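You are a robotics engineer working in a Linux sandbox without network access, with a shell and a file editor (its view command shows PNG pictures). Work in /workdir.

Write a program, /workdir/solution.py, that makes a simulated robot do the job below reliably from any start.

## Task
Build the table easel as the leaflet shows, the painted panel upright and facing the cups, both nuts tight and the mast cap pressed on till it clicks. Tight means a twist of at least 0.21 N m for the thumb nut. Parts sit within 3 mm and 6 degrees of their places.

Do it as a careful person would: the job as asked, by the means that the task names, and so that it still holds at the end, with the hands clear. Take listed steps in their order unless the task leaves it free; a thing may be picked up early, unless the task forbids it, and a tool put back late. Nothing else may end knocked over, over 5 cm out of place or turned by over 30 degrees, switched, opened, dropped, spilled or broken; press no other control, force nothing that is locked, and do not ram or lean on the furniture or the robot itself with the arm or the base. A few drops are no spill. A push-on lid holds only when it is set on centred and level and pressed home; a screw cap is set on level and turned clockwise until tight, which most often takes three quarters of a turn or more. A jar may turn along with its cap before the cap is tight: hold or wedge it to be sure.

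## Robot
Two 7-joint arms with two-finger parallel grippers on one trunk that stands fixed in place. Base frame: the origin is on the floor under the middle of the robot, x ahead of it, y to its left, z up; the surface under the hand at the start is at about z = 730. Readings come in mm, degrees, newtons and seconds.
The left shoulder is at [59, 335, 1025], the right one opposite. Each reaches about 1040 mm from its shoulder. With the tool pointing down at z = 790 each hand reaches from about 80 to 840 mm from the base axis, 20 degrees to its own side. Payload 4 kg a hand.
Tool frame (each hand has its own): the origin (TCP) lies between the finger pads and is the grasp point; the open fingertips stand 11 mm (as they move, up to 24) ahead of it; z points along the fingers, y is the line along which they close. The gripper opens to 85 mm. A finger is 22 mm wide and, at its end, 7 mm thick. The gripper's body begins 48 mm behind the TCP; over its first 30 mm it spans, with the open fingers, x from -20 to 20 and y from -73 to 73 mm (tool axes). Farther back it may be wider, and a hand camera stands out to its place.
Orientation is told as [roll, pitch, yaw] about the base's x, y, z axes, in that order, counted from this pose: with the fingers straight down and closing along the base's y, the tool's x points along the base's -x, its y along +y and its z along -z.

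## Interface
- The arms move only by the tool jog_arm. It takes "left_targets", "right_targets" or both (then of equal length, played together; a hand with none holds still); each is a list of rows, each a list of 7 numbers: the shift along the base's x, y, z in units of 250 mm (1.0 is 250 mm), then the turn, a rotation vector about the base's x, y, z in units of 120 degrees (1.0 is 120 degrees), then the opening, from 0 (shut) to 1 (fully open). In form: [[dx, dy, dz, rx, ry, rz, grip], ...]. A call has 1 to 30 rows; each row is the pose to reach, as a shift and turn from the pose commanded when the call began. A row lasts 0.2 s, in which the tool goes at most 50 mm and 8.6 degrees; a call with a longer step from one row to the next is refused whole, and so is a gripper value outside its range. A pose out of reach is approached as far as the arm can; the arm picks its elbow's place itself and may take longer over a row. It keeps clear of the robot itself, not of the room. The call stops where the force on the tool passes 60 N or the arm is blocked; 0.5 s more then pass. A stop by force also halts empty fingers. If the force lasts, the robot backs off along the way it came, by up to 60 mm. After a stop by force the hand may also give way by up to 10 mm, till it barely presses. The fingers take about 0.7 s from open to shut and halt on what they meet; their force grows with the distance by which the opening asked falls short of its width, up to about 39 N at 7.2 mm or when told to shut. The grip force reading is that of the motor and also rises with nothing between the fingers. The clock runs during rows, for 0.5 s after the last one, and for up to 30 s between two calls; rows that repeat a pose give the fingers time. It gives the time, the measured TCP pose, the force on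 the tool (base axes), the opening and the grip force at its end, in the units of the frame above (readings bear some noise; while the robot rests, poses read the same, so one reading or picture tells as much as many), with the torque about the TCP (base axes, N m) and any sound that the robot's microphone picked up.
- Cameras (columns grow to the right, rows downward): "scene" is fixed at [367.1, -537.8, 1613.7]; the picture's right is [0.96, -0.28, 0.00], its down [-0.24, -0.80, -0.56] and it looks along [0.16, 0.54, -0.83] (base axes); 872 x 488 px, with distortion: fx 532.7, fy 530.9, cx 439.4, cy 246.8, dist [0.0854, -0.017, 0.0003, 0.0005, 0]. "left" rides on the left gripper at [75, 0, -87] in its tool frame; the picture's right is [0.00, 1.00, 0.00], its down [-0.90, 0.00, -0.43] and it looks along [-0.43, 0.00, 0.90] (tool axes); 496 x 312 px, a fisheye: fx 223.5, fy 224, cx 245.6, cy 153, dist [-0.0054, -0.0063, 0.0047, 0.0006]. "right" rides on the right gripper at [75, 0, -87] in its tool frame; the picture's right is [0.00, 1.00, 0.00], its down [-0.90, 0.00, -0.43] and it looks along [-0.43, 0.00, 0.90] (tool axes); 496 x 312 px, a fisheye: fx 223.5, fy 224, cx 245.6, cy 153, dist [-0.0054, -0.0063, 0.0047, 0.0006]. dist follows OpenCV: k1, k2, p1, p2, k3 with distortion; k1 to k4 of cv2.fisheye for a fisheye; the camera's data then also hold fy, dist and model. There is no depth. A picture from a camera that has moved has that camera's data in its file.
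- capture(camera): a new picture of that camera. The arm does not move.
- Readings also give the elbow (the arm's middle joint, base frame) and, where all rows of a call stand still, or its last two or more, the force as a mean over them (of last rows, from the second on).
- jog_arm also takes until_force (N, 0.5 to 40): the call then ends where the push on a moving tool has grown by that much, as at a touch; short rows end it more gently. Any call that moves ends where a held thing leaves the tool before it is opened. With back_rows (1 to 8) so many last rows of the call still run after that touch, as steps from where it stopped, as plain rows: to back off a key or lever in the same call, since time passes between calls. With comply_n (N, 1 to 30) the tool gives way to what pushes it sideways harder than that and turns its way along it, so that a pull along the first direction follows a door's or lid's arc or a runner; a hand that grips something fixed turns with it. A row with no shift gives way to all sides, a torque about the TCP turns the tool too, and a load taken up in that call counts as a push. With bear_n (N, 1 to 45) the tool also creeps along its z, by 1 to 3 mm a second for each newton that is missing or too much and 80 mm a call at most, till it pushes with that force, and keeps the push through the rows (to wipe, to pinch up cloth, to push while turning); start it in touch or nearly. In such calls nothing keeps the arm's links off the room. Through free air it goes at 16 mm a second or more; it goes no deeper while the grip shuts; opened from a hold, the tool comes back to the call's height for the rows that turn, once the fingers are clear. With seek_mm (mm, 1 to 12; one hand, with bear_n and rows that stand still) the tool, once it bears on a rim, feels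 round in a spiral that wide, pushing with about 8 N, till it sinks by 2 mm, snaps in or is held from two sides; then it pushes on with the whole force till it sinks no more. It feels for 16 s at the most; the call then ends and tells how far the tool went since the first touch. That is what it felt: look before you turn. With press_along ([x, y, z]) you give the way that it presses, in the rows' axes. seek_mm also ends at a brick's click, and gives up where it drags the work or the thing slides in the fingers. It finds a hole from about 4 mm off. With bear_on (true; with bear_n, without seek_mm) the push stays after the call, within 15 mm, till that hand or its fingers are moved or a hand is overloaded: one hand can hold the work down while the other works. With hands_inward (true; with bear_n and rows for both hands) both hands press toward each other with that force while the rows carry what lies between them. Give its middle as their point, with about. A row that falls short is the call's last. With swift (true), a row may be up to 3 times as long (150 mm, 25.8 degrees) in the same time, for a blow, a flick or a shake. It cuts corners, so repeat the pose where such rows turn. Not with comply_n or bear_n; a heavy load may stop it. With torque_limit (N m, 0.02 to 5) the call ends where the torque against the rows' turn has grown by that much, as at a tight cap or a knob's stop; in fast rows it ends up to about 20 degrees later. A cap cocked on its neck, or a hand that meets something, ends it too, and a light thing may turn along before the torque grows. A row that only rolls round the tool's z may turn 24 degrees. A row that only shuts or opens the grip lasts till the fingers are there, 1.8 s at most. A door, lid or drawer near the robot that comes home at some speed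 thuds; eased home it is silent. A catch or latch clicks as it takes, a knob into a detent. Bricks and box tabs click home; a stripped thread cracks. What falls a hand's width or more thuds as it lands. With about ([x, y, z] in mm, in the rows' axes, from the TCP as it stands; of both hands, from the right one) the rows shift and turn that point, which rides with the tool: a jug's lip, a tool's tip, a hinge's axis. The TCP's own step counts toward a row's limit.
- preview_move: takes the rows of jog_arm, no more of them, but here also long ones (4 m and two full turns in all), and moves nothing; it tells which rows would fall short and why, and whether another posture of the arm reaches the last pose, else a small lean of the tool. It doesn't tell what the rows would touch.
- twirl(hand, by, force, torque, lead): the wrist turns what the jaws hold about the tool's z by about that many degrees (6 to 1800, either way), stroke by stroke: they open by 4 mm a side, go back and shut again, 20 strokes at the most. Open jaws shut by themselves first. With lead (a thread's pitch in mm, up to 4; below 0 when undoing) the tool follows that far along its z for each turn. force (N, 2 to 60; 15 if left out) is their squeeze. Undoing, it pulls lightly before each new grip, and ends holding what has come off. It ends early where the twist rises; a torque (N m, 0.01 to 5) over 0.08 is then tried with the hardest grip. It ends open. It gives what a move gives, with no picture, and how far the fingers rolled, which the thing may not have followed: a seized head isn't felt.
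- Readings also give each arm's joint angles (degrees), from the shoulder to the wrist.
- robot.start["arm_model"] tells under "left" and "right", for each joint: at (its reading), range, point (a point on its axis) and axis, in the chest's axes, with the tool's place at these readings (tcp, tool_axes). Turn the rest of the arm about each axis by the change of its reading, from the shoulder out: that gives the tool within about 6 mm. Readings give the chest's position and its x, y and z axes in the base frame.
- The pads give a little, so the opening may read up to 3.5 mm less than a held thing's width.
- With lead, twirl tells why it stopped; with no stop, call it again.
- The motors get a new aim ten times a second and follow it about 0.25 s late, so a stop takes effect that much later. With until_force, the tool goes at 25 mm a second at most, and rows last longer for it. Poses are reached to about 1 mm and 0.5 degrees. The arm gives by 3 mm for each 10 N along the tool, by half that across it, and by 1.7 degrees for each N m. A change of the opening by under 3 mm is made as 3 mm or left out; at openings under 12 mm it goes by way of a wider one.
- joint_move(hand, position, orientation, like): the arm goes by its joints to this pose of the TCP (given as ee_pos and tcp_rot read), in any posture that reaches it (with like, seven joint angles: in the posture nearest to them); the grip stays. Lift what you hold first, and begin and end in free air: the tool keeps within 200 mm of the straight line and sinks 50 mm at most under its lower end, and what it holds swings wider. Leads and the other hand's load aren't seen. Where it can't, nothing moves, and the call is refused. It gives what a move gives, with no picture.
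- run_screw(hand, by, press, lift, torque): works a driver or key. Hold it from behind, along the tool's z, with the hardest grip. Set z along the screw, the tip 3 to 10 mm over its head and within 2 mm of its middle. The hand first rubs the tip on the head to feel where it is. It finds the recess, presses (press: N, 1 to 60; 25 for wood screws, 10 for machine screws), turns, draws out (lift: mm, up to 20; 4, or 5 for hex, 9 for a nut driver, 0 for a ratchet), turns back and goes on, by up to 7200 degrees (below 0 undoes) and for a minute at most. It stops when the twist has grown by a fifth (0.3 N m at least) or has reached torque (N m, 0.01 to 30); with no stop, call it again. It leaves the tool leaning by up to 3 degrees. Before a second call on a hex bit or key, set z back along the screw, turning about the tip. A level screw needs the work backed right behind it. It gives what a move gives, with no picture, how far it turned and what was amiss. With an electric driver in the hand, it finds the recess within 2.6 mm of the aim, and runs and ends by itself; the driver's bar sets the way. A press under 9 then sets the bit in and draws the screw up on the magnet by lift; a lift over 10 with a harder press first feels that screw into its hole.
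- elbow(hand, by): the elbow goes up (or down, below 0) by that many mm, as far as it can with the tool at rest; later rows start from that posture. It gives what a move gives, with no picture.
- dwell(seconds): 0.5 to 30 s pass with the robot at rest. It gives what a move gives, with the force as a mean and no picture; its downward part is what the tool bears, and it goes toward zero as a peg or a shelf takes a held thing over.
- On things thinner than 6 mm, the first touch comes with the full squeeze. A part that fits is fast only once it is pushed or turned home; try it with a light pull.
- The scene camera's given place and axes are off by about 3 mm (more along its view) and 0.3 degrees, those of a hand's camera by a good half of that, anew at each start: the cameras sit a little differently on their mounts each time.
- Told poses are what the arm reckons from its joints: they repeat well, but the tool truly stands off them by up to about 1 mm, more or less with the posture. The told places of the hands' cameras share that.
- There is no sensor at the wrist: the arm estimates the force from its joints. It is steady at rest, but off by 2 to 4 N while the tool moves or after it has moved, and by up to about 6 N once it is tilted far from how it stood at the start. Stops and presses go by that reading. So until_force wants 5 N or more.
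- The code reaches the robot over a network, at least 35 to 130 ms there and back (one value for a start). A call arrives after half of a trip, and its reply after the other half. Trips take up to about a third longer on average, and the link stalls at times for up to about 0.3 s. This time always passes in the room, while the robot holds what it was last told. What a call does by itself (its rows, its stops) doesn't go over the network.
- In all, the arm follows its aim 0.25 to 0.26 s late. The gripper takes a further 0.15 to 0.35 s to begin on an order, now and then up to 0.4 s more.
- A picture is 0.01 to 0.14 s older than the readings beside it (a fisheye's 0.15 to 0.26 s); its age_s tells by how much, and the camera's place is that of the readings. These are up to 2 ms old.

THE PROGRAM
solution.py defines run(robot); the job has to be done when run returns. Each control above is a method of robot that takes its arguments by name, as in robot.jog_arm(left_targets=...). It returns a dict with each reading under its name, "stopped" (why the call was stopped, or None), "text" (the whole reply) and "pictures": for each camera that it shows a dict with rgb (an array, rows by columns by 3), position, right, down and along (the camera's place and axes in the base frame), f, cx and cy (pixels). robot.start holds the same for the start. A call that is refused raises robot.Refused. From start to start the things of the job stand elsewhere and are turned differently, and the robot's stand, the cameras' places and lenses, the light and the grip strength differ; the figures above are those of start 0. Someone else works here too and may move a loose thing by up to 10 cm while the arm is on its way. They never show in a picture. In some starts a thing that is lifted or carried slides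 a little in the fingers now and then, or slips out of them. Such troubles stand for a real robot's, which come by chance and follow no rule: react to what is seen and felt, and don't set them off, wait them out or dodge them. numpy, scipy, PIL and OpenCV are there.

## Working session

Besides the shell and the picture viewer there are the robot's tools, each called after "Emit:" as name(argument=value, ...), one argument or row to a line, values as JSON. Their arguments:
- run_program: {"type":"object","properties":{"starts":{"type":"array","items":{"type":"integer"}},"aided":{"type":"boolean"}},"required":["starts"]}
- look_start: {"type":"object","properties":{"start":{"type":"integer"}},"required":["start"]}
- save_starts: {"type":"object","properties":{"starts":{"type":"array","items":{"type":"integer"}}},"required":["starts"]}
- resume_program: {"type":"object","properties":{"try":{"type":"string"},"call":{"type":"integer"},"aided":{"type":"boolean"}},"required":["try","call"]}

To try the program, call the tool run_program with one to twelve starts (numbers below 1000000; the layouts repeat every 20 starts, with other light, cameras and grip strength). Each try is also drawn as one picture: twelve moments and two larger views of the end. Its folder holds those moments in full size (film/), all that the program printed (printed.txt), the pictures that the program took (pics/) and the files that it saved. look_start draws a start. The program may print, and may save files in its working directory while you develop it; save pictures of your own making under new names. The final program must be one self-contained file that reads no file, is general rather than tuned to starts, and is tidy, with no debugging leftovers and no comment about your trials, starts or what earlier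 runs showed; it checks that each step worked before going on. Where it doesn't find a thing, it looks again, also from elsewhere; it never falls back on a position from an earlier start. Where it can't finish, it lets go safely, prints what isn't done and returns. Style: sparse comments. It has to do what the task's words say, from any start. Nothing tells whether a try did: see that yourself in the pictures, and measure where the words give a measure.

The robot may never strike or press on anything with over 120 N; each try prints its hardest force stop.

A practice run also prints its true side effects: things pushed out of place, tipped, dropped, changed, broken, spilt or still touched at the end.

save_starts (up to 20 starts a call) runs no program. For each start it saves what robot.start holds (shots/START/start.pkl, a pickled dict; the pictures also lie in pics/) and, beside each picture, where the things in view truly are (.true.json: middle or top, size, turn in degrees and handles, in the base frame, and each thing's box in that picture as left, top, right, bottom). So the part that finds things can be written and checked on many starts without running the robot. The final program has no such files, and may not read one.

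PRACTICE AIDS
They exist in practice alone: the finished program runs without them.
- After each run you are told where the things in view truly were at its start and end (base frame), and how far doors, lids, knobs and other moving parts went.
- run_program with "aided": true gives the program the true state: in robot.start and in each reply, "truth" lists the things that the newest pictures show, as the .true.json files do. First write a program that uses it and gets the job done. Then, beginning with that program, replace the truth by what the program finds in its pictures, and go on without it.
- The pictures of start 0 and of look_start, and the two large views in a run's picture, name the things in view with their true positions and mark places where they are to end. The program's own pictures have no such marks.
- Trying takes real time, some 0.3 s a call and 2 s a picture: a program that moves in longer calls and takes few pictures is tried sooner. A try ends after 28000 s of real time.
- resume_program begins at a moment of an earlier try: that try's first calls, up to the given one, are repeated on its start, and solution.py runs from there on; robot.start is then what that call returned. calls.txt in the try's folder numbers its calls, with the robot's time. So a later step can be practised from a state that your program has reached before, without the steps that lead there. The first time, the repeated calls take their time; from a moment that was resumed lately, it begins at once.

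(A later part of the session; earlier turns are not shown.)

```bash
cd /workdir && cat src/d_view.py src/e_find.py
```

```text
# ---------------------------------------------------------------- the gripper

EYE = np.array([75., 0, -87])


def tip(width):
    """How far the fingertips stand ahead of the tool's origin."""
    return 24.5 - 57 * (1 - np.sqrt(1 - ((width / 2 - 5) / 57) ** 2))


def fingers(width):
    w, t = width / 2, tip(width)
    items = [box(20, 42, (-100, -48))]
    for s in SIDES:
        mirror = pose(R=rot(Z * (90 - 90 * s)))
        items += [box(11, (w, w + 7), (t - 37.5, t), mirror), box(7, (w + 7, w + 13), (t - 45, t - 7), mirror),
                  box(14, (w + 5, w + 31), (t - 62, t - 38), mirror), box(20, (10, w + 12), (-80, t - 42), mirror),
                  box(14, (w + 10, max(66, w + 33)), (-90, t - 50), mirror)]
    return Solids.of(items)


def finger_marks(width):
    """Points on the open fingertips' outlines, and the directions across them."""
    y, t, rows = width / 2 - .5, tip(width) - 1.25, []
    for s in SIDES:
        rows += [((9.6, s * (y + u), t), Y) for u in (2, 4, 6)]
        rows += [((u, s * y, t), X) for u in np.linspace(-7.7, 7.7, 6)]
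        rows += [((-9.6, s * y, t - u), Z) for u in np.linspace(3, 28, 6)]
        rows += [((9.6, s * (y + 8.05), t - u), Z) for u in (1.5, 3.75, 6)]
    points, along = np.array(rows).transpose(1, 0, 2)
    return points, unit(cross(points - EYE, along))


# ---------------------------------------------------------------- pictures

def ramp(value, low, high):
    return np.clip((value - low) / (high - low), 0, 1)


# Likeness from brightness, warmth and redness, all measured against the mat's grey.
COLOURS = {
    'grey': lambda light, warm, red: ramp(np.abs(warm), .25, .12) * ramp(np.abs(light + .1), .7, .45),
    'slate': lambda light, warm, red: ramp(np.abs(warm), .3, .15) * ramp(light, .1, -.2) * ramp(light, -1.5, -1.1),
    'white': lambda light, warm, red: ramp(np.abs(warm), .38, .22) * (.6 * ramp(light, -1.2, -.8) + .4 * ramp(light, .05, .3)),
    'wood': lambda light, warm, red: ramp(warm, .15, .3) * (.5 + .5 * ramp(red, .28, .36)) * ramp(red, .6, .5) * ramp(red, .08, .16),
    'brown': lambda light, warm, red: ramp(warm, .12, .28) * ramp(red, .4, .5) * ramp(light, .1, -.15),
    'brass': lambda light, warm, red: ramp(warm, .5, .75) * ramp(red, .38, .3),
    'paint': lambda light, warm, red: np.maximum(ramp(warm, -.2, -.5), ramp(red, -.8, -2.)),
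}


class View:
    """A hand camera's picture. The mount is its correction, which all its pictures share."""

    def __init__(self, picture, tool, width, mount):
        self.rgb = np.ascontiguousarray(picture['rgb'])
        self.focal = np.array([picture['f'], picture['fy']])
        self.centre = np.array([picture['cx'], picture['cy']])
        self.bend = picture['dist']
        u, _, vt = np.linalg.svd(np.array([picture[k] for k in ('right', 'down', 'along')], float).T)
        self.told = pose(picture['position'], u @ vt)
        self.tool, self.width, self.mount = tool, width, mount
        self.fingers = fingers(width).moved(tool)
        mix = np.array([[.33, .8, .6], [.33, 0, -1.2], [.33, -.8, .6]], np.float32)
        self.image = self.rgb.astype(np.float32) @ mix
        self.grey = self.mat_colour()

    @property
    def T(self):
        return self.told @ self.mount.error

    def project(self, points):
        T = self.T
        p = (points - T[:3, 3]) @ T[:3, :3]
        r = np.sqrt(p[..., 0] ** 2 + p[..., 1] ** 2) + 1e-9
        t = np.arctan2(r, p[..., 2])
        s, k = np.minimum(t * t, 2.), self.bend
        scale = t * (1 + s * (k[0] + s * (k[1] + s * (k[2] + s * k[3])))) / r
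        return p[..., :2] * scale[..., None] * self.focal + self.centre

    def shows(self, uv, margin=4):
        h, w = self.rgb.shape[:2]
        return ((norm(uv - self.centre) < w / 2 - 14 - margin) & (uv[..., 1] > margin) & (uv[..., 1] < h - 1 - margin))

    def sample(self, image, uv):
        uv = uv.astype(np.float32)
        return cv2.remap(image, uv if uv.ndim == 3 else uv[None], None, cv2.INTER_LINEAR, borderMode=cv2.BORDER_REPLICATE)

    def mat_colour(self):
        points = self.mount.patch
        uv = self.project(points)
        uv = uv[self.shows(uv) & self.clear(points, ())]
        if len(uv) > 30:
            colours = np.log(self.sample(self.rgb, uv)[0] + 8.)
            colours = colours[colours[:, 1] > np.log(50)]
            warmth = colours[:, 0] - colours[:, 2]
            usual = np.quantile(warmth, .2) if self.mount.grey is None else self.mount.grey[0] - self.mount.grey[2]
            colours = colours[np.abs(warmth - usual) < .1]
            if len(colours) > 30:
                self.mount.grey = np.median(colours, 0)
        return self.mount.grey

    def likeness(self, colours, uv):
        rgb = self.sample(self.rgb, uv).reshape(*uv.shape[:-1], 3)
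        r, g, b = np.moveaxis(np.log(rgb + np.float32(8)) - self.grey.astype(np.float32), -1, 0)
        warm, red = r - b, (r - g) / np.maximum(r - b, .1)
        glare = {'wood': ((rgb[..., 0] > 243) & (warm > .08)) * np.float32(.8),
                 'brass': (rgb[..., 1] > 235) * (.3 + .7 * ramp(warm, .3, .6))}
        return [np.maximum(COLOURS[k](g, warm, red), glare.get(k, 0)) for k in colours]

    def clear(self, points, others):
        """Which points neither the fingers nor other things hide."""
        eye = self.T[:3, 3]
        enter, leave = self.fingers.spans(eye, points)
        free = (leave - enter).max(1, initial=0) < .004
        if len(points):
            sight = unit(points - eye)
            for thing in others:
                to = thing.middle - eye
                near = (norm(cross(sight, to)) < thing.shape.radius) & free
                if near.any():
                    back = inv(thing.T)
                    free[near] = ~thing.shape.hides(place(back, eye), place(back, points[near] - sight[near] * 1.5))
        return free

    def edges(self, points, across, reach):
        """Offsets (px) along `across` to the nearest strong edges, their strengths, and px per mm."""
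        uv = self.project(points)
        step = (self.project(points + across * .25) - uv) * 4
        scale = norm(step)
        n = step / (scale[:, None] + 1e-9)
        offsets = np.arange(-reach - 1.5, reach + 1.6, .5)
        line = uv[:, None] + n[:, None] * offsets[:, None]
        beside = (n[:, ::-1] * [1, -1])[:, None]
        profile = sum(self.sample(self.image, line + beside * k) for k in (-1, 0, 1)) / 3
        slope = norm(profile[:, 4:] - profile[:, :-4]) / 2
        a, b, c = slope[:, :-2], slope[:, 1:-1], slope[:, 2:]
        at = offsets[3:-3]
        worth = np.where((b >= a) & (b > c), np.minimum(b, 10 + b * .3) * np.exp(-.7 * (at / reach) ** 2), 0)
        k, rows = worth.argmax(1), np.arange(len(uv))
        a, b, c = a[rows, k], b[rows, k], c[rows, k]
        found = at[k] + np.clip(.25 * (a - c) / np.minimum(a - 2 * b + c, -1e-6), -.25, .25)
        return found, np.where(worth[rows, k] > 0, b, 0), scale


class Mount:
    """What is known of one camera: how it sits, where it can expect the mat and how that looks to it."""

    def __init__(self):
        self.error, self.grey = np.eye(4), None
        self.patch = grid((380, 700), (-380, 420), 16, MAT).reshape(-1, 3)


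class Thing:
    def __init__(self, kind, T):
        self.kind, self.shape, self.T = kind, SHAPES[kind], T
        self.views, self.checked, self.fallen = [], False, False

    @property
    def middle(self):
        return place(self.T, self.shape.middle)

    def outline(self, view, others=()):
        """Edge points that the view should show, and the directions across them, in the thing's axes."""
        points, across, rims = self.shape.outline(place(inv(self.T), view.T[:3, 3]))
        world = place(self.T, points)
        keep = view.shows(view.project(world))
        keep[keep] = view.clear(world[keep], [t for t in others if t is not self])
        return points[keep], across[keep], rims[keep]


def nudged(T, delta, about):
    return shifted(turned(T, delta[3:], about), delta[:3])


def offset(T, prior, about):
    """The shift of a point (in the thing's axes) and the turn that lead from the prior to T."""
    return np.r_[place(T, about) - place(prior, about), rotvec(T[:3, :3] @ prior[:3, :3].T)]


def doubt(shift, turn, R=np.eye(3), pivot=np.zeros(3)):
    """Information matrix from standard deviations along and about the axes R, at a pivot beside a thing's middle."""
    out = np.zeros((6, 6))
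    out[:3, :3] = R @ np.diag(np.broadcast_to(shift, 3) ** -2.) @ R.T
    out[3:, 3:] = R @ np.diag(np.broadcast_to(turn, 3) ** -2.) @ R.T
    lever = np.eye(6)
    lever[:3, 3:] = np.radians(cross(np.eye(3), pivot)).T
    return lever.T @ out @ lever


def weighted(view, points, across, about, reach, step):
    """Rows (shift, turn, miss) of the least-squares problem that moves points onto the picture's edges."""
    found, strength, scale = view.edges(points, across, reach)
    weight = ramp(strength, 2.5, 10.5) / (1 + (found / (.3 * reach)) ** 2)
    weight = np.sqrt(weight * np.minimum(1, scale * step / 4)) / .5
    rows = np.hstack([across, np.radians(cross(points - about, across))]) * scale[:, None]
    return np.column_stack([rows, found]) * weight[:, None]


def measure(thing, view, outline, reach, about):
    rows = weighted(view, place(thing.T, outline[0]), outline[1] @ thing.T[:3, :3].T, about, reach, thing.shape.step)
    return rows[:, :6], rows[:, 6]


def refine(thing, views, others=(), reaches=(6, 4, 3, 2, 1.5), trust=None, prior=None, riders=()):
    """Fits a thing's pose to the pictures. Its riders move with it and count as a part of it."""
    trust = doubt(10., 15.) if trust is None else trust
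    prior = thing.T if prior is None else prior
    drawn = None
    for reach in reaches:
        if drawn is None or np.hypot(*gap(drawn, thing.T)) > 4:
            drawn, outlines = thing.T, [(t, v, t.outline(v, others)) for t in (thing, *riders) for v in views]
        H, g = trust.copy(), -trust @ offset(thing.T, prior, thing.shape.middle)
        for part, view, outline in outlines:
            if len(outline[0]):
                rows, misses = measure(part, view, outline, reach, thing.middle)
                H += rows.T @ rows
                g += rows.T @ misses
        delta, about = np.linalg.solve(H, g), thing.middle
        for part in (thing, *riders):
            part.T = nudged(part.T, delta, about)


def calibrate(things, views, trusts, reaches=(4, 3, 2, 1.5)):
    """Fits the things' poses and the cameras' mounts together."""
    mounts = list({id(v.mount): v.mount for v in views}.values())
    priors = [t.T for t in things]
    outlines = [(i, v, t.outline(v, things)) for i, t in enumerate(things) for v in views]
    n = 6 * (len(things) + len(mounts))
    for reach in reaches:
        H, g = np.zeros((n, n)), np.zeros(n)
        known = [(t.T, p, t.shape.middle, k) for t, p, k in zip(things, priors, trusts)]
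        known += [(m.error, np.eye(4), np.zeros(3), doubt(1.5, .2)) for m in mounts]
        for i, (T, prior, about, trust) in enumerate(known):
            H[6 * i:6 * i + 6, 6 * i:6 * i + 6] = trust
            g[6 * i:6 * i + 6] = -trust @ offset(T, prior, about)
        for i, view, outline in outlines:
            if len(outline[0]):
                rows, misses = measure(things[i], view, outline, reach, things[i].middle)
                R, arm = view.told[:3, :3], things[i].middle - view.T[:3, 3]
                rows = np.hstack([rows, -rows[:, :3] @ R, -(rows[:, 3:] + np.radians(cross(arm, rows[:, :3]))) @ R])
                k = np.r_[6 * i + np.arange(6), 6 * (len(things) + mounts.index(view.mount)) + np.arange(6)]
                H[np.ix_(k, k)] += rows.T @ rows
                g[k] += rows.T @ misses
        for view in views:
            if view.width > 84:
                points, across = finger_marks(view.width)
                points, across = place(view.tool, points), across @ view.tool[:3, :3].T
                rows = -weighted(view, points, across, view.T[:3, 3], reach + 2, 1.)
                rows, misses = np.hstack([rows[:, :3] @ view.told[:3, :3], rows[:, 3:6] @ view.told[:3, :3]]), -rows[:, 6]
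                k = 6 * (len(things) + mounts.index(view.mount)) + np.arange(6)
                H[np.ix_(k, k)] += rows.T @ rows
                g[k] += rows.T @ misses
        delta = np.linalg.solve(H, g).reshape(-1, 6)
        for thing, d in zip(things, delta):
            thing.T = nudged(thing.T, d, thing.middle)
        for mount, d in zip(mounts, delta[len(things):]):
            mount.error = nudged(mount.error, d, mount.error[:3, 3])


# ---------------------------------------------------------------- finding things

LANDMARKS = ('mat', 'base', 'block', 'leaflet')
FLAT = doubt((8., 8., .05), (.02, .02, 8.))


def ground(points, things, ease=10.):
    """Height of the table, mat or easel base under the points."""
    height = np.full(points.shape[:-1], TABLE if things else MAT)
    for thing in things:
        if thing.kind in ('mat', 'base'):
            local = place(inv(thing.T), points)[..., :2] - thing.shape.middle[:2]
            inside = np.min(thing.shape.solids.half[0, :2] - np.abs(local), -1)
            share = ramp(inside, -ease, ease) if thing.kind == 'mat' else ramp(inside, 0, .1)
            height = np.maximum(height, TABLE + (thing.T[2, 3] - TABLE) * share)
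    return height


def spread(rows, n):
    return rows[np.unique(np.linspace(0, len(rows) - 1, n).astype(int))] if len(rows) else rows


class Chart:
    """Pictures laid onto layers at even heights over the ground, as edge directions and colours."""
    LAYER = 8.

    def __init__(self, views, xs, ys, things, cell=3.):
        self.views, self.cell, self.corner = views, cell, np.array([xs[0], ys[0]])
        self.points = grid(xs, ys, cell, 0.)
        self.points[..., 2] = ground(self.points, things)
        self.tall, self.maps = [t for t in things if t.middle[2] > MAT + 50], {}

    def sights(self, layer):
        """For each view: where the layer lies in it, and how much it counts there."""
        points = self.points + Z * layer * self.LAYER
        coarse = cv2.resize(points, None, fx=.25, fy=.25)
        for view in self.views:
            seen = view.shows(view.project(coarse))
            seen[seen] = view.clear(coarse[seen], self.tall)
            weight = cv2.blur(seen.astype(np.float32), (3, 3)) ** 3 / norm(coarse - view.T[:3, 3]) ** 3 * 1e7
            yield view, view.project(points), cv2.resize(weight.astype(np.float32), points.shape[1::-1])

    def layer(self, layer, colour):
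        if layer not in self.maps:
            total, sums = .03, dict.fromkeys([*COLOURS, 'cos', 'sin'], 0)
            for view, uv, weight in self.sights(layer):
                image = view.sample(view.image, uv)
                gx, gy = (cv2.Sobel(image, -1, *order, scale=.125) for order in ((0, 1), (1, 0)))
                xx, yy, xy = (np.einsum('ijk,ijk->ij', *pair) for pair in ((gx, gx), (gy, gy), (gx, gy)))
                share = weight / (xx + yy + 50)
                sums['cos'] += (xx - yy) * share
                sums['sin'] += 2 * xy * share
                for name, likeness in zip(COLOURS, view.likeness(COLOURS, uv)):
                    sums[name] += likeness * weight
                total += weight
            self.maps[layer] = {k: cv2.GaussianBlur(v / total, None, .8).astype(np.float16) for k, v in sums.items()}
        return self.maps[layer][colour].astype(np.float32)

    def match(self, terms, layers):
        """The weighted sum of the maps, each taken at its offset from every cell."""
        h, w = self.points.shape[:2]
        out = np.zeros((h, w), np.float32)
        for (x, y, z), colour, weight in terms:
            key = int(round(z / self.LAYER)), colour
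            if key not in layers:
                layers[key] = self.layer(*key)
            i, j = int(round(x / self.cell)), int(round(y / self.cell))
            if abs(i) < h and abs(j) < w:
                source = layers[key][max(i, 0):h + min(i, 0), max(j, 0):w + min(j, 0)]
                out[max(-i, 0):h - max(i, 0), max(-j, 0):w - max(j, 0)] += source * np.float32(weight)
        return out

    def guesses(self, kind, rest, free, count, headings=None):
        """The best places and headings for a kind that rests in the given way."""
        shape = SHAPES[kind]
        T = pose(-rest @ shape.middle * [1, 1, 0] - Z * (shape.hull @ rest[2]).min(), rest)
        if kind == 'mat':
            T = np.eye(4)
        if kind == 'washer':
            T = shifted(T, Z * 4)
        eye = place(inv(T), [-1500, 0, 2000] if kind in ('panel', 'leaflet') else Z * 3000)
        points, across, rims = shape.outline(eye)
        edges = np.stack([place(T, points), unit(across @ rest.T * [1, 1, 0])], 1)
        faces = shape.faces[(np.sum(shape.faces[:, 1] * unit(eye - shape.faces[:, 0]), 1) > .3), 0]
        inside, colour = place(T, faces[~shape.hides(eye, faces)]), shape.colour
        outside = edges[rims, 0] + edges[rims, 1] * 5
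        outside = outside[~shape.hides(eye, place(inv(T), outside * [1, 1, 0]))]
        if kind == 'panel':
            inside, colour = place(T, WHEEL[WHEEL[:, 1] > WHEEL[:, 2] - .5] * 41 + [-2, 0, 75]), 'paint'
        edges, inside, outside = (spread(a[a.reshape(len(a), -1)[:, 2] < 85], n) for a, n in ((edges, 44), (inside, 20), (outside, 20)))
        if headings is None:
            alike = 1 if kind in ROUND and abs(rest[2, 2]) > .99 else RESTS[kind][2]
            headings = np.arange(0, alike, np.clip(np.degrees(2.5 * self.cell / shape.radius), 2, 30))
        best, heading, layers = np.full(free.shape, -9.), np.zeros(free.shape), {}
        for a in headings:
            R = rot(Z * a)
            terms = [(p, colour, .5 / len(inside)) for p in inside @ R.T]
            terms += [(p, colour, -.3 / len(outside)) for p in outside @ R.T]
            for p, (x, y, _) in edges @ R.T:
                terms += [(p, 'cos', (x * x - y * y) / len(edges)), (p, 'sin', 2 * x * y / len(edges))]
            worth = self.match(terms, layers)
            heading[worth > best] = a
            best = np.maximum(best, worth)
        best[~free] = -9
        found = []
        for _ in range(count):
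            at = np.unravel_index(best.argmax(), best.shape)
            if best[at] < .12 or found and best[at] < .5 * found[0][0]:
                break
            found.append((best[at], Thing(kind, pose(self.points[at], rot(Z * heading[at])) @ T)))
            best[norm(self.points - self.points[at]) < max(12, .15 * shape.radius)] = -9
        return found


def best_views(thing, views, others, count):
    def worth(view):
        points = place(thing.T, spread(thing.shape.hull, 24))
        seen = view.shows(view.project(points))
        seen[seen] = view.clear(points[seen], [t for t in others if t is not thing])
        return np.sum(seen / norm(points - view.T[:3, 3]))
    return [v for v in sorted(views, key=worth, reverse=True)[:count] if worth(v) > 0]


def support(thing, views, others):
    """The length of a thing's edges that the pictures bear out, and the length that they should show."""
    sums = np.zeros(2)
    for view in views:
        points, across, rims = thing.outline(view, others)
        if len(points):
            found, strength, scale = view.edges(place(thing.T, points), across @ thing.T[:3, :3].T, 2.5)
            weight = np.minimum(scale * thing.shape.step, 4) * np.where(rims, 1, .6)
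            sums += [weight @ (ramp(strength, 2, 7) * np.exp(-(found / (.7 + .25 * scale)) ** 2)), weight.sum()]
    return sums


def tint(thing, views, others):
    """The share of a thing's visible surface that has its colour."""
    shape, sums = thing.shape, np.array([0, .5])
    for view in views:
        eye = place(inv(thing.T), view.T[:3, 3])
        faces = shape.faces[np.sum(shape.faces[:, 1] * unit(eye - shape.faces[:, 0]), 1) > .3, 0]
        faces = place(thing.T, faces[~shape.hides(eye, faces)])
        faces = faces[view.shows(view.project(faces)) & view.clear(faces, [t for t in others if t is not thing])]
        if len(faces):
            weight = (300 / norm(thing.middle - view.T[:3, 3])) ** 2
            sums += [view.likeness([shape.colour], view.project(faces))[0].sum() * weight, len(faces) * weight]
    return sums[0] / sums[1]


def merit(thing, views, others):
    """Near 0.8 for a thing that is plainly there, under 0.4 for one that is not."""
    shown, due = support(thing, views, others)
    return shown / (due + 20) * ramp(tint(thing, views, others), .05, .35)


def overlap(thing, others):
    """The share of a thing that lies inside others or under the table."""
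    points = place(thing.T, thing.shape.faces[:, 0] - thing.shape.faces[:, 1] * 1.5)
    inside = points[:, 2] < TABLE - 1
    for other in others:
        if other is not thing and norm(other.middle - thing.middle) < other.shape.radius + thing.shape.radius:
            inside |= other.shape.holds(place(inv(other.T), points))
    return inside.mean()


def variants(thing, fallen):
    """Poses that a first fit may have been taken for."""
    x, y, z = thing.T[:3, :3].T
    turns = {'ledge': [y * 15, y * -15, Z * 180], 'rail': [y * 20, y * -20, y * 90],
             'clamp': [x * 20, x * -20, y * 15, y * -15, Z * 180]}.get(thing.kind, [])
    if thing.kind in ('upright', 'mast', 'peg'):
        turns = [Z * 180]
    if thing.kind in ('nut', 'cap', 'cup'):
        axes = [Z, -Z, -z] + [n * np.sin(a) + Z * np.cos(a) for a, k in ((.5, 6), (1, 9), (1.57, 12), (2.2, 6)) for n in circle(k)]
        turns = [rotvec(swing(z, axis)) for axis in axes if fallen or axis[2] > -.3]
    return [Thing(thing.kind, turned(thing.T, turn, thing.middle)) for turn in turns]


def trust_in(thing):
    if thing.kind == 'washer':
        return doubt(5., 2.)
    return FLAT if thing.kind in LANDMARKS else doubt(5., 15.)


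def levelled(thing, things):
    """The thing lying flat on the ground, if it all but does."""
    R, hull = thing.T[:3, :3], place(thing.T, thing.shape.hull)
    floor = ground(hull, [t for t in things if t is not thing], .1)
    k = np.abs(R[2]).argmax()
    up = R[:, k] * np.sign(R[2, k])
    if thing.kind in ROUND and k != 2:
        up = unit(Z - R[:, 2] * R[2, 2])
    if angle(up, Z) > 18 or thing.kind == 'panel' or np.ptp(floor) > 1 and thing.kind != 'ledge':
        return None
    flat = Thing(thing.kind, turned(thing.T, rotvec(swing(up, Z)), thing.middle))
    sunk = floor.max() - place(flat.T, thing.shape.hull)[:, 2].min()
    flat.T = shifted(flat.T, Z * (sunk + 8 * (thing.kind == 'washer' and sunk < -4)))
    return flat if abs(flat.middle[2] - thing.middle[2]) < 3 else None


def polish(thing, views, things, fallen=False):
    """Tries other ways in which a thing may lie, and keeps the one that explains the most."""
    others = [t for t in things if t is not thing]
    views = best_views(thing, views, others, 5)

    def worth(fit):
        shown, due = support(fit, views, others)
        return (shown - .4 * due) * (1 - 3 * overlap(fit, others))

    fits = variants(thing, fallen)
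    for fit in fits:
        refine(fit, views, others, (4, 3, 2), doubt(3., 12.))
    fits = [Thing(thing.kind, thing.T)] + sorted(fits, key=worth)[-4:]
    for fit in fits:
        refine(fit, views, others, (3, 2.5, 2, 1.5, 1.5), trust_in(fit))
    best = max(fits, key=worth)
    flat = levelled(best, others)
    if flat:
        refine(flat, views, others, (3, 2, 1.5), FLAT)
    thing.T = flat.T if flat and worth(flat) > .8 * worth(best) else best.T


def landmark(chart, kind, things, headings=None):
    """The mat, the easel's base or the leaflet, or None."""
    free = chart.points[..., 2] < TABLE + 6 if kind == 'leaflet' else chart.points[..., 2] > 0
    for likely, thing in chart.guesses(kind, RESTS[kind][0][0], free, 1, headings):
        log(kind, round(likely, 2), thing.middle)  # dev
        if likely > (.45 if kind == 'leaflet' else .58):
            refine(thing, best_views(thing, chart.views, things, 6), things, (7, 6, 5, 4, 3, 2, 1.5), FLAT)
            return thing


def search(chart, kind, count, things, fallen=False):
    """Up to `count` more things of a kind that the chart's pictures show."""
    free = np.ones(chart.points.shape[:2], bool)
    standing = Solids.join(t.shape.solids.moved(t.T) for t in things if t.kind not in ('mat', 'base'))
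    for i in range(len(standing)):
        free &= standing[i:i + 1].distance(chart.points.reshape(-1, 3) + Z * 7).reshape(free.shape) > 2
    usual, odd, _ = RESTS[kind]
    guesses = [g for rest in usual + odd * fallen for g in chart.guesses(kind, rest, free, count + 3)]
    guesses = sorted(guesses, key=lambda g: -g[0])[:count * len(usual + odd * fallen) + 3]
    fits = []
    for likely, thing in guesses:
        views = best_views(thing, chart.views, things, 5)
        refine(thing, views, things, (6, 5, 4, 3, 2, 1.5), trust_in(thing))
        fits.append((likely + merit(thing, views, things) - overlap(thing, things), likely, thing))
    tried = []
    for rank, likely, thing in sorted(fits, key=lambda f: -f[0]):
        if rank < .65 or len(tried) > count + 1 or sum(worth > .65 for worth, _, _ in tried) >= count:
            break
        if all(norm(thing.middle - t.middle) > 6 or worth < .5 for worth, _, t in tried):
            polish(thing, chart.views, things, fallen)
            tried.append((merit(thing, best_views(thing, chart.views, things, 5), things) - overlap(thing, things), likely, thing))
    found = []
    for worth, likely, thing in sorted(tried, key=lambda f: -f[0] - .5 * f[1]):
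        if worth > .4 and worth + likely > 1 and len(found) < count and overlap(thing, found) < .05:
            found.append(thing)
    log(kind, *[(round(w, 2), round(k, 2), *t.middle.astype(int).tolist(), int(angle(t.T[:3, 2], Z)), t in found) for w, k, t in tried])  # dev
    return found
```

```bash
cd /workdir && cat src/f_arm.py src/g_plan.py
```

```text
# ---------------------------------------------------------------- an arm's reach and bulk

WRIST, REACH = 309.5, 726.


def beads(start, end, radius):
    n = int(np.ceil(norm(np.subtract(end, start)) / radius)) + 1
    return np.column_stack([np.linspace(start, end, n), np.full(n, radius)])


def packed(x, y, z):
    """Rows of centre and radius: balls that fill a block, and points on its corners."""
    T, half, _ = box(x, y, z)
    r = half.min()
    centres = itertools.product(*[np.linspace(r - h, h - r, int(np.ceil((h - r) * 1.4 / r)) + 1) for h in half])
    corners = np.array(list(itertools.product(SIDES, repeat=3))) * half
    return np.vstack([[(*c, r) for c in centres], np.c_[corners, np.zeros(8)]]) + np.r_[T[:3, 3], 0]


@functools.lru_cache(None)
def hand_balls(width):
    """The gripper, its camera and the wrist as balls, each as large as it has to be kept clear."""
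    w, t = width / 2, tip(width)
    pad = packed(10.5, (w, w + 7), (t - 37.5, t - .7))
    links = np.vstack([packed(7, (w + 6, w + 13), (t - 45, t - 7)), packed(14, (w + 5, w + 30), (t - 57, t - 42)),
                       *[beads((x, w + 26, t - 48), (x, 62, -78), 8) for x in (-5, 5)],
                       *[beads((x, w + 7, t - 47), (x, 13, -80), 6) for x in (-13.5, 13.5)]]) + [0, 0, 0, .7]
    finger = np.vstack([pad, links])
    body = np.vstack([packed(20, 42, (-100, -50)), packed((-56, -28), 20, (-122, -84)), packed((66, 100), 16, (-118, -84)),
                      packed((38, 78), 48, (-176, -136)), beads((0, 0, -125), (0, 0, -290), 47), [(0, 0, -WRIST, 62)]])
    return np.vstack([finger, finger * [1, -1, 1, 1], body + [0, 0, 0, 3]])


def load_balls(thing, hold):
    points = np.vstack([spread(thing.shape.hull, 120), spread(thing.shape.faces[:, 0], 120)])
    return np.c_[place(hold, points), np.zeros(len(points))]


class Room:
    """What must not be touched."""

    def __init__(self, things, extra=()):
        self.groups = [t.shape.bulk.moved(t.T) for t in things] + list(extra)
        self.bounds = []
        for g in self.groups:
            size = np.einsum('mij,mj->mi', np.abs(g.T[:, :3, :3]), g.half)
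            self.bounds.append([(g.T[:, :3, 3] - size).min(0), (g.T[:, :3, 3] + size).max(0)])
        self.bounds = np.reshape(self.bounds, (-1, 2, 3))

    def touches(self, points, radii):
        low, high = points - radii[:, None], points + radii[:, None]
        if low[:, 2].min() < TABLE:
            return True
        for i in np.flatnonzero((self.bounds[:, 0] < high.max(0)).all(1) & (self.bounds[:, 1] > low.min(0)).all(1)):
            near = ((high > self.bounds[i, 0]) & (low < self.bounds[i, 1])).all(1)
            if near.any() and (self.groups[i].distance(points[near]) < radii[near, None]).any():
                return True
        return False

    def admits(self, balls, poses, margins=0.):
        poses, margins = np.array(poses), np.broadcast_to(margins, len(poses))
        for k in range(0, len(poses), 6):
            T = poses[k:k + 6]
            points = balls[:, :3] @ T[:, :3, :3].transpose(0, 2, 1) + T[:, None, :3, 3]
            if self.touches(points.reshape(-1, 3), (balls[:, 3] + margins[k:k + 6, None]).ravel()):
                return False
        return True


def glide(A, B, spin=0):
    """Poses after A up to B. The tool swings the short way and rolls `spin` whole turns more than it has to."""
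    lean = rotvec(swing(A[:3, 2], B[:3, 2]))
    x = B[:3, 0] @ rot(lean) @ A[:3, :3]
    roll = np.degrees(np.arctan2(x[1], x[0])) + 360 * spin
    d = B[:3, 3] - A[:3, 3]
    n = int(max(1, np.ceil(norm(d) / 45), np.ceil(np.hypot(norm(lean), roll) / 8.2)))
    return [pose(A[:3, 3] + d * k, rot(lean * k) @ A[:3, :3] @ rot(Z * roll * k)) for k in np.arange(1, n + 1) / n]


class Arm:
    def __init__(self, start, name):
        self.name, self.side = name, 1 if name == 'left' else -1
        model, chest = start['arm_model'][name], pose(start['chest position'], np.transpose(start['chest axes']))
        self.zero, (self.low, self.high) = np.radians(model['at']), np.radians(np.transpose(model['range']))
        self.points, self.axes = place(chest, model['point']), unit(np.array(model['axis']) @ chest[:3, :3].T)
        u, _, vt = np.linalg.svd(np.transpose(model['tool_axes']))
        self.tool = chest @ pose(model['tcp'], u @ vt)
        self.shoulder = place(chest, [59, 335 * self.side, 0])
        self.mount, self.thing, self.hold = Mount(), None, None
        self.read(start)
        self.aim, self.grip = self.at, 85.

    def read(self, reply):
        def value(key):
            return np.array(reply[f'{self.name}_{key}'], float)
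        self.at = pose(value('ee_pos'), Rotation.from_euler('xyz', value('tcp_rot'), degrees=True).as_matrix() @ DOWN)
        self.q, self.opening = np.radians(value('joint angles')), float(value('opening'))
        self.force, self.moment = value('ft_force'), value('moment')

    def forward(self, q):
        R, t, points, axes = np.eye(3), np.zeros(3), np.zeros((7, 3)), np.zeros((7, 3))
        for i, turn in enumerate(self.axes * (q - self.zero)[:, None]):
            points[i], axes[i] = R @ self.points[i] + t, R @ self.axes[i]
            R = R @ cv2.Rodrigues(turn)[0]
            t = points[i] - R @ self.points[i]
        return pose(t, R) @ self.tool, points, axes

    def follow(self, q, poses):
        """The postures in which the arm takes the poses, as far as it can."""
        postures = []
        T, points, axes = self.forward(q)
        for goal in poses:
            for _ in range(6):
                miss = np.r_[(goal[:3, 3] - T[:3, 3]) / 1000, cv2.Rodrigues(goal[:3, :3] @ T[:3, :3].T)[0].ravel()]
                if norm(miss[:3]) < .002 and norm(miss[3:]) < .006:
                    break
                J = np.hstack([cross(axes, T[:3, 3] - points) / 1000, axes]).T
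                q = q + J.T @ np.linalg.solve(J @ J.T + 1e-5 * np.eye(6), miss)
                T, points, axes = self.forward(q)
            else:
                break
            if np.any(q < self.low + .09) or np.any(q > self.high - .09) or points[3, 1] * self.side < 90 and points[3, 0] < 220:
                break
            postures.append(q)
        return postures

    def stretch(self, T):
        return norm(T[..., :3, 3] - WRIST * T[..., :3, 2] - self.shoulder)

    def within_reach(self, T, reach=REACH - 8):
        out = T[:3, 3] - WRIST * T[:3, 2] - self.shoulder
        level = np.sqrt(max(reach ** 2 - out[2] ** 2, 0)) - norm(out[:2])
        return T if level > 0 else shifted(T, unit(out * [1, 1, 0]) * level)

    def bulk(self):
        points = self.forward(self.q)[1]
        wrist = place(self.at, -Z * WRIST)
        links = [(self.shoulder, points[3], 80), (points[3], wrist, 80), (wrist, place(self.at, Z * 40), 125)]
        return Solids.of([rod(r, 0, norm(b - a), a, unit(b - a)) for a, b, r in links])

    def takes(self, q, poses, room):
        """The last posture, if the arm can follow the poses with its forearm clear."""
        postures = self.follow(q, poses)
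        if len(postures) == len(poses):
            balls = np.vstack([beads(self.forward(p)[1][3], place(T, -Z * WRIST), 60) for p, T in zip(postures[::-2], poses[::-2])])
            if not room.touches(balls[:, :3], balls[:, 3]):
                return postures[-1]

    def route(self, q, A, B, balls, room):
        """A clear way from A to B over whatever stands between, and the posture at its end."""
        for spin in (0, *sorted(SIDES, key=lambda s: len(glide(A, B, s)))[:1]):
            blind = 0
            for rise in (0, 40, 90, 150, 220, 290):
                height = min(A[2, 3], B[2, 3]) + rise
                a, b = (shifted(T, Z * max(0, height - T[2, 3])) for T in (A, B))
                path = (between(A, a, 45) if gap(A, a)[0] else []) + glide(a, b, spin) + (between(b, B, 45) if gap(b, B)[0] else [])
                path = [self.within_reach(T, max(REACH - 8, self.stretch(A), self.stretch(B))) for T in path]
                path = [T for pair in zip([A] + path, path) for T in between(*pair, 49.5, 8.5)]
                fine = np.array([T for pair in zip([A] + path, path) for T in between(*pair, 16, 4.2)])
                away = np.array([min(np.dot(gap(T, end), (1, 2)) for end in (A, B)) for T in fine])
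                if room.admits(balls, fine, np.minimum(away / 4, 14)):
                    end = self.takes(q, path, room)
                    if end is not None:
                        return path, end
                    blind += 1
                    if blind > 1:
                        break
        return None, None


# ---------------------------------------------------------------- grips and plans

# For each kind: the closing axes with the widths across them, the spots to grip, and how far the tips go past a spot.
HOLDS = {
    'upright': ([(Y, 20), (X, 20)], [(0, 0, 80), (0, 0, 105)], (0, 4, 8)),
    'mast': ([(Y, 22), (X, 14)], [(0, 0, 32), (0, 0, 42)], (-3, -1, 2, 5)),
    'peg': ([(X, 15.6)], [(0, 0, -9), (0, 0, -12)], (2.5, 4, 6)),
    'ledge': ([(X, 50), (Z, 20)], [(-7, y, 10) for y in (0, -22, 22)], (2, 7)),
    'rail': ([(X, 26), (Z, 22)], [(0, y, 11) for y in (0, -25, 25, -45, 45)], (2, 8)),
    'washer': ([(X, 22)], [(0, 0, 2)], (1.5, 3.5, 5)),
    'nut': ([(X, 27.2)], [(0, 0, 8.5), (0, 0, 11)], (1, 3, 6)),
    'cap': ([(X, 21)], [(0, 0, 7), (0, 0, 10)], (1, 3, 5)),
    'cup': ([(X, 38)], [(0, 0, 18), (0, 0, 25)], (4, 8)),
    'panel': ([(X, 4)], [(0, y, z) for y in (-46, -36, 36, 46) for z in (138, 120)], (8,)),
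    'clamp': ([(Y, 40), (X, 52)], [(-12, 0, 6), (-18, 0, 6)], (-1, 2, 5)),
}
PAD = grid((-9.5, 10), (-36, -1), 1.5, 0.).reshape(-1, 3)[:, [0, 2, 1]]
STANDOFF = 55.


class Grip:
    def __init__(self, kind, axis, width, spot, depth, R):
        shape = SHAPES[kind]
        self.width, self.spot = width, np.array(spot, float)
        self.T = pose(self.spot + R[:, 2] * (depth - tip(width)), R)
        pads = [place(self.T, PAD + Z * tip(width) + Y * s * (width / 2 - .15)) for s in SIDES]
        touch = shape.holds(pads[0]) & shape.holds(pads[1])
        self.cost = np.inf
        if touch.sum() >= 5:
            contact = pads[0][touch]
            firm = norm(contact - contact.mean(0)).mean()
            self.cost = 40 / firm + norm(cross(contact.mean(0) - shape.middle, axis)) / 8


@functools.lru_cache(None)
def grips(kind):
    axes, spots, depths = HOLDS[kind]
    found = []
    for (axis, width), spot, depth, flip in itertools.product(axes, spots, depths, SIDES[kind in ROUND:]):
        if (kind, width) == ('ledge', 20):
            spot = (8, spot[1], 10)
        for a in np.arange(0, 360, 7.5 if kind in ROUND else 15):
            grip = Grip(kind, axis, width, spot, depth, rot(axis * a) @ swing(Y, axis) @ rot(Z * (90 - 90 * flip)))
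            balls = hand_balls(width + 3)
            if grip.cost < 40 and (SHAPES[kind].bulk.distance(place(grip.T, balls[:, :3])) > balls[:, 3:]).all():
                found.append(grip)
    return found


def twins(kind):
    """The turns that leave a part as it was."""
    if kind in ROUND:
        turns = [rot(Z * a) for a in range(0, 360, 15)]
    else:
        turns = [rot(Z * a) for a in ((0, 180) if kind in ('upright', 'mast', 'rail') else (0,))]
    return np.array([pose(R=R) for R in turns])


def strain(arm, tools):
    """How ill the tool poses suit the arm."""
    lean = np.degrees(np.arccos(np.clip(-tools[..., 2, 2], -1, 1)))
    stretch, outward = arm.stretch(tools), unit((tools[..., :3, 3] - arm.shoulder) * [1, 1, 0])
    cost = (lean / 22) ** 2 + 8 * ramp(stretch, 660, REACH) ** 2 + 1.5 * np.sum(tools[..., :3, 0] * outward, -1)
    cost += 8 * ramp(-np.sum(tools[..., :3, 2] * outward, -1), .4, .9) + 3 * ramp(-tools[..., 1, 3] * arm.side, -100, 250)
    return np.where((stretch < REACH) & (stretch > 290) & (lean < 100), cost, np.inf)


def backed(T, distance=STANDOFF):
    return shifted(T, -T[:3, 2] * distance)


def gape(room, grip, tool):
    """An opening with which the empty hand can come to this pose or leave it, or None."""
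    if room.admits(hand_balls(grip.width), [tool], .6):
        for extra in (14, 9):
            width = min(85, max(grip.width + extra, 12))
            if room.admits(hand_balls(width), [backed(tool, d) for d in (0, 7, 15, 25, 40, STANDOFF)], [.6, 1, 1.5, 2, 3, 4]):
                return width


class Plan:
    """Which hand takes a thing how, and how it turns it on the way. Poses are the part's unless they are named tool."""

    def __init__(self, arm, grip, taken, given, gapes):
        self.arm, self.grip, self.taken, self.given, self.gapes = arm, grip, taken, given, gapes


def lifted(arm, thing, tool):
    return arm.within_reach(shifted(tool, Z * (45 if thing.kind == 'panel' else 30)), REACH + 4)


def plan(arms, room, thing, track, tries=40):
    """A way to take a thing and to bring it along a track of poses, or None."""
    options, same = grips(thing.kind), twins(thing.kind)
    tools = same[None] @ np.array([g.T for g in options])[:, None]
    takes, gives, track = thing.T @ tools, track[-1] @ tools, np.array(track)
    start = track[0] @ tools
    ranked = []
    for n, arm in enumerate(arms):
        take = strain(arm, takes) + np.array([g.cost for g in options])[:, None]
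        give = (strain(arm, gives) + strain(arm, start)) / 2 + taste(thing.kind, gives, tools)
        for k in np.flatnonzero(np.isfinite(take.min(1) + give.min(1))):
            cost = take[k][:, None] + give[k] - 1.2 * np.einsum('ia,ja->ij', takes[k, :, :3, 0], gives[k, :, :3, 0])
            i, j = np.nonzero(np.isfinite(cost))
            ranked.append(np.column_stack([cost[i, j], np.full((len(i), 2), (n, k)), i, j]))
    ranked = np.vstack([np.zeros((0, 5))] + ranked)
    whole = Room([thing], room.groups)
    own = Room([thing])

    @functools.lru_cache(None)
    def can_take(k, i):
        width = gape(room, options[k], takes[k, i])
        if width and own.admits(hand_balls(width), [backed(takes[k, i], d) for d in (10, 25, STANDOFF)]):
            if room.admits(hand_balls(options[k].width), [shifted(takes[k, i], Z * d) for d in (8, 18, 30)], 1):
                return width

    @functools.lru_cache(None)
    def can_give(k, j):
        width = gape(room, options[k], gives[k, j])
        way = [T for pair in zip(track, track[1:]) for T in between(*pair, 12)]
        if width and room.admits(hand_balls(options[k].width), np.array([track[0]] + way) @ tools[k, j], 1):
            return width

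    @functools.lru_cache(None)
    def reached(n, k, i):
        arm, tool = arms[n], takes[k, i]
        q = arm.route(arm.q, arm.aim, backed(tool), hand_balls(can_take(k, i)), whole)[1]
        return None if q is None else arm.takes(q, between(backed(tool), tool) + between(tool, lifted(arm, thing, tool)), room)

    failures = {}
    for n, k, i, j in ranked[np.argsort(ranked[:, 0]), 1:].astype(int).tolist():
        if not (can_take(k, i) and can_give(k, j)):
            continue
        ends = [(n, end, *np.round(T[:3, [0, 2]] * 2).ravel()) for end, T in enumerate((takes[k, i], gives[k, j]))]
        if max(failures.get(end, 0) for end in ends) > 2:
            continue
        arm, grip, q = arms[n], options[k], reached(n, k, i)
        if q is not None:
            balls = np.vstack([hand_balls(grip.width), load_balls(thing, inv(tools[k, i]))])
            q = arm.route(q, lifted(arm, thing, takes[k, i]), start[k, j], balls, room)[1]
            way = [T for pair in zip(track, track[1:]) for T in between(*pair)] @ tools[k, j]
            if q is not None and arm.takes(q, [*way, backed(gives[k, j], STANDOFF / 2), backed(gives[k, j])], room) is not None:
                return Plan(arm, grip, tools[k, i], tools[k, j], (can_take(k, i), can_give(k, j)))
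        end = ends[reached(n, k, i) is not None]
        failures[end] = failures.get(end, 0) + 1
        tries -= 1
        if not tries:
            break


def taste(kind, gives, tools):
    """What speaks against a way of holding a part while it goes in, apart from the arm's strain."""
    cost = np.zeros(tools.shape[:2])
    if kind == 'upright':
        cost += 10 * ramp(tools[..., 2, 0], -.2, .2)
    return cost
```

```bash
cd /workdir && cat src/h_rig.py
```

```text
# ---------------------------------------------------------------- moving and looking

class Astray(Exception):
    """A thing is not where it was believed to be."""


class Rig:
    """The robot and what it knows of the table."""

    def __init__(self, robot):
        self.robot = robot
        self.arms = [Arm(robot.start, name) for name in ('left', 'right')]
        self.things, self.fitted, self.views = [], {}, []
        self.mat = self.base = None
        self.heard = ''
        self.reply = robot.start  # dev

    def read(self, reply):
        for arm in self.arms:
            arm.read(reply)
            if arm.thing:
                arm.thing.T = arm.at @ arm.hold
        self.heard += str(reply.get('heard') or '')
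        self.reply = reply  # dev
        if reply.get('heard'): log('   heard', reply['heard'])  # dev

    def jog(self, paths, touching=False, **options):
        """Plays each arm's poses. Returns why the robot stopped, if it did."""
        count = max(map(len, paths.values())) + 1
        paths = {arm: list(path) + [path[-1]] * (count - len(path)) for arm, path in paths.items()}
        size = 20 if any(gap(arm.aim, T)[1] > 80 for arm, path in paths.items() for T in path) else 30
        for first in range(0, count, size):
            pieces = {arm: path[first:first + size] for arm, path in paths.items()}
            targets = {f'{arm.name}_targets': rows_for(arm, piece) for arm, piece in pieces.items()}
            reply = self.robot.jog_arm(**targets, **options)
            self.read(reply)
            stopped = reply['stopped'] or ('out of reach' if 'out of reach' in reply['text'] else '')
            if stopped and 'as was asked' not in stopped: log('   STOP', stopped[:150], [l for l in reply['text'].split('\n') if 'reach' in l])  # dev
            for arm, piece in pieces.items():
                if not stopped:
                    arm.aim = piece[-1]
                elif "row's line" in stopped:
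                    line = [T for pair in zip([arm.aim] + piece, piece) for T in between(*pair, .2, 1.)]
                    arm.aim = min(line, key=lambda T: np.hypot(*gap(T, arm.at)))
                else:
                    arm.aim = arm.at
                if 'left the tool' in stopped and arm.thing:
                    raise Astray
            if stopped:
                return stopped
        if not touching:
            for arm in paths:
                # The joints stick a little, so the commanded pose is learnt from many readings.
                miss = offset(arm.at, arm.aim, np.zeros(3))
                if norm(miss[:3]) > 1.2 or norm(miss[3:]) > .6: log('   miss', miss)  # dev
                arm.aim = nudged(arm.aim, miss * (.2 if norm(miss[:3]) < 1.5 and norm(miss[3:]) < .8 else 1), arm.aim[:3, 3])
        return ''

    def move(self, arm, goal, touching=False):
        if self.jog({arm: between(arm.aim, goal)}, touching):
            raise Failed(f'the {arm.name} arm was held up')

    def feel(self, arm, goal, force=7., step=4.):
        """A straight move that ends at a touch. Tells whether it met something."""
        return bool(self.jog({arm: between(arm.aim, goal, step)}, True, until_force=force))

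    def jaws(self, arm, width):
        arm.grip = width
        self.jog({arm: [arm.aim]}, True)

    def room(self, arm, *without):
        return Room([t for t in self.things if t is not arm.thing and t not in without], [a.bulk() for a in self.arms if a is not arm])

    def balls(self, arm):
        if arm.thing:
            return np.vstack([hand_balls(round(arm.opening)), load_balls(arm.thing, arm.hold)])
        return hand_balls(round(max(arm.opening, arm.grip)))

    def travel(self, arm, goal, room=None):
        """Takes the hand to a pose, around what is in the way. Tells whether there was a way."""
        room = room or self.room(arm)
        path = arm.route(arm.q, arm.aim, goal, self.balls(arm), room)[0]
        if path is None:
            middle = pose([430, 200 * arm.side, 1080], DOWN)
            path, q = arm.route(arm.q, arm.aim, middle, self.balls(arm), room)
            rest = path and arm.route(q, middle, goal, self.balls(arm), room)[0]
            if not rest:
                return False
            path += rest
        if self.jog({arm: path}):
            raise Failed(f'the {arm.name} arm was held up')
        return True

    def park(self, arm):
        goal = pose([370, 500 * arm.side, 1080], DOWN)
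        if gap(arm.aim, goal)[0] > 20 and not self.travel(arm, goal):
            for rise in (40, 80):
                if self.travel(arm, arm.within_reach(shifted(backed(arm.aim, rise), Z * rise))) and self.travel(arm, goal):
                    break

    def use(self, arm):
        self.park(self.arms[arm is self.arms[0]])

    def look(self, arm):
        reply = self.robot.capture(camera=arm.name)
        self.read(reply)
        view = View(reply['pictures'][arm.name], arm.at, arm.opening, arm.mount)
        view.number = self.shots = getattr(self, 'shots', -1) + 1  # dev
        view.truth = reply.get('truth')  # dev
        self.views.append(view)
        return view

    def vantage(self, target, distance, unlike=(), arms=None):
        """Takes a picture of a point from a clear spot, unlike the given views. None if there is no such spot."""
        leans = [np.zeros(3)] + [n * a for a in (20, 40, 55) for n in circle(10)]
        turns = [rot(lean) @ rot(Z * yaw) @ DOWN for lean in leans for yaw in range(0, 360, 30)]
        sight = rot(Y * -12) @ Z
        tools = np.array([pose(target - R @ (EYE + sight * distance), R) for R in turns])
        eyes = target - tools[:, :3, :3] @ sight * distance
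        alike = sum(20 * ramp(unit(eyes - target) @ unit(v.T[:3, 3] - target), .75, .97) for v in unlike)
        others = [t for t in self.things if not t.shape.solids.distance(place(inv(t.T), [target])).min() < 8]
        spots = []
        for arm in arms or self.arms:
            away = np.array([np.dot(gap(arm.aim, T), (.01, .04)) for T in tools])
            spots += [(cost, arm, T, eye) for cost, T, eye in zip(strain(arm, tools) + away + alike, tools, eyes) if cost < np.inf]
        tries = 12
        for _, arm, tool, eye in sorted(spots, key=lambda s: s[0]):
            points = target + np.vstack([circle(6) * 15, Z * 5])
            if not any(t.shape.hides(place(inv(t.T), eye), place(inv(t.T), points)).sum() > 1 for t in others if t.kind != 'mat'):
                if Room([t for t in self.things if t is not arm.thing]).admits(self.balls(arm), [tool], 25):
                    self.use(arm)
                    if self.travel(arm, tool):
                        return self.look(arm)
                    tries -= 1
                    if not tries:
                        break

    # ------------------------------------------------------------ taking stock

    def find_mat(self):
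        self.views = [View(self.robot.start['pictures'][a.name], a.at, a.opening, a.mount) for a in self.arms]
        for x in (400, 500, None):
            self.mat = landmark(Chart(self.views, (150, 950), (-650, 750), [], 5.), 'mat', [], np.arange(-8, 9, 2.))
            if self.mat:
                self.things.append(self.mat)
                return
            if x:
                self.jog({a: between(a.aim, pose([x, 230 * a.side, 1120], DOWN)) for a in self.arms})
                for arm in self.arms:
                    self.look(arm)
        raise Failed('the mat was not found')

    def chart(self, views, cell=3., back=330):
        x, y = self.mat.middle[:2]
        return Chart(views, (x - 270, x + back), (y - 550, y + 570), self.things, cell)

    def tune(self):
        calibrate(self.things, self.views, [FLAT if t.kind in LANDMARKS else doubt(3., .5) for t in self.things], (5, 3, 2, 1.5))

    def survey(self):
        self.find_mat()
        for arm in self.arms:
            arm.mount.patch = place(self.mat.T, grid((-160, 160), (-425, 425), 14, 0.).reshape(-1, 3))
        for x, height, pitch, y in [(-100, 255, 15, y) for y in (0, 160, 320)] + [(0, 270, -5, y) for y in (320, 160, 0)]:
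            R = rot(Y * pitch) @ DOWN
            tools = [pose(place(self.mat.T, [x, y + first, height]) - R @ EYE, R) for first in (75, -405)]
            self.jog({arm: between(arm.aim, arm.within_reach(T)) for arm, T in zip(self.arms, tools)})
            for arm in self.arms:
                self.look(arm)
        self.tune()
        self.base = landmark(self.chart(self.views, 5.), 'base', self.things, np.arange(-45, 46, 3.))
        if not self.base:
            raise Failed('the base was not found')
        self.things.append(self.base)
        chart = self.chart(self.views, 4., 450)
        self.things += filter(None, [landmark(chart, 'leaflet', self.things, np.arange(-40, 41, 2.))])
        self.things += search(chart, 'panel', 1, self.things)
        self.tune()
        self.take_stock(self.views)
        self.things += search(self.chart(self.views), 'block', 1, self.things)
        self.tune()
        for fallen in (False, True):
            for spots in ([(200, -300), (200, 0), (200, 300)], [(-80, -460), (-200, 0), (-80, 480)]):
                if self.missing():
                    for x, y in spots:
                        self.vantage(place(self.mat.T, [x, y, 0]), 250, self.views[-6:] if fallen else ())
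                    self.take_stock(self.views, fallen)
        for thing in list(self.things):
            self.things += fixtures(thing, self.mat)

    def missing(self):
        counts = {kind: n - sum(t.kind == kind for t in self.things) for kind, n in KIT.items()}
        return {kind: n for kind, n in counts.items() if n > 0}

    def take_stock(self, views, fallen=False):
        chart = self.chart(views)
        for kind, count in self.missing().items():
            self.things += search(chart, kind, count, self.things, fallen)

    def inspect(self, thing, count):
        """Fits a thing's pose to new close pictures from several sides."""
        views = []
        for _ in range(count):
            views += filter(None, [self.vantage(thing.middle, 130 + thing.shape.radius, views)])
            if views and merit(thing, views[-1:], self.things) < .2:
                raise Astray
        thing.views = views + best_views(thing, thing.views, self.things, 2)
        polish(thing, thing.views, self.things, thing.fallen)
        self.note('inspect', views, [thing])  # dev

    def recover(self, thing):
        """Finds a thing again that has been moved or has fallen."""
        self.things.remove(thing)
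        last = thing.middle * [1, 1, 0] + Z * MAT
        everywhere = [place(self.mat.T, [x, y, 0]) for x, y in ((-120, 300), (150, 350), (150, 0), (150, -350), (-120, -300), (-150, 0))]
        views = []
        for spots in ([last, last], [last], sorted(everywhere, key=lambda p: norm(p - last))[:3], everywhere):
            for spot in spots:
                views += filter(None, [self.vantage(spot, 260, views[-2:])])
            near = Chart(views, last[0] + np.array([-220, 220]), last[1] + np.array([-220, 220]), self.things)
            for found in search(near if len(spots) < 3 else self.chart(views), thing.kind, 1, self.things, thing.fallen):
                thing.T, thing.views = found.T, views
                self.things.append(thing)
                self.note('recover', views, [thing])  # dev
                return
        raise Failed(f'the {thing.kind} was lost')

    def note(self, tag, views, things, *more):  # dev
        import pickle  # dev
        said = []  # dev
        for t in things:  # dev
            truth = [q for v in views for q in (getattr(v, 'truth', None) or []) if t.kind in q['name'] and not (t.kind in ('mast', 'panel') and q['name'].endswith(('cap', 'clamp')))]  # dev
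            near = min(truth, key=lambda q: norm(t.middle - q['centre'])) if truth else None  # dev
            said.append('%s m%.2f' % (t.kind, merit(t, views[-1:], self.things)) + (' e%s t%d/%d' % ((t.middle - near['centre']).round(1), round(angle(t.T[:3, 2], Z)), near['tilt']) if near else ''))  # dev
        log('%.0f' % self.reply['t'], tag, '#%s' % [getattr(v, 'number', -1) for v in views], *said, *more)  # dev
        with open('notes.pkl', 'ab') as f:  # dev
            for v in views: pickle.dump(dict(tag=tag, n=getattr(v, 'number', -1), png=cv2.imencode('.png', v.rgb)[1], cam=(v.focal, v.centre, v.bend, v.told, v.mount.error, v.grey), tool=v.tool, width=v.width, truth=getattr(v, 'truth', None), things=[(t.kind, t.T, t in things) for t in self.things]), f)  # dev


def rows_for(arm, poses):
    rows, last = [], np.zeros(3)
    for T in poses:
        turn = rotvec(T[:3, :3] @ arm.aim[:3, :3].T)
        last = min(turn, turn - 360 * unit(turn), key=lambda r: norm(r - last))
        rows.append(np.r_[(T[:3, 3] - arm.aim[:3, 3]) / 250, last / 120, arm.grip / 85].tolist())
    return rows


def fixtures(thing, mat):
    """The holders in which the kit's small parts and the panel come."""
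    floor = thing.T[:3, 3] * [1, 1, 0] + Z * MAT
    if thing.kind == 'washer' and thing.T[2, 3] > MAT + 4:
        return [Thing('bar', pose(floor, mat.T[:3, :3]))]
    if thing.kind == 'peg':
        along = unit(thing.T[:3, 2] * [1, 1, 0])
        return [Thing('cradle', pose(floor + along * 18, swing(X, along)))]
    if thing.kind == 'panel':
        return [Thing('feet', pose(floor, swing(Y, thing.T[:3, 1] * [1, 1, 0])))]
    return []
```

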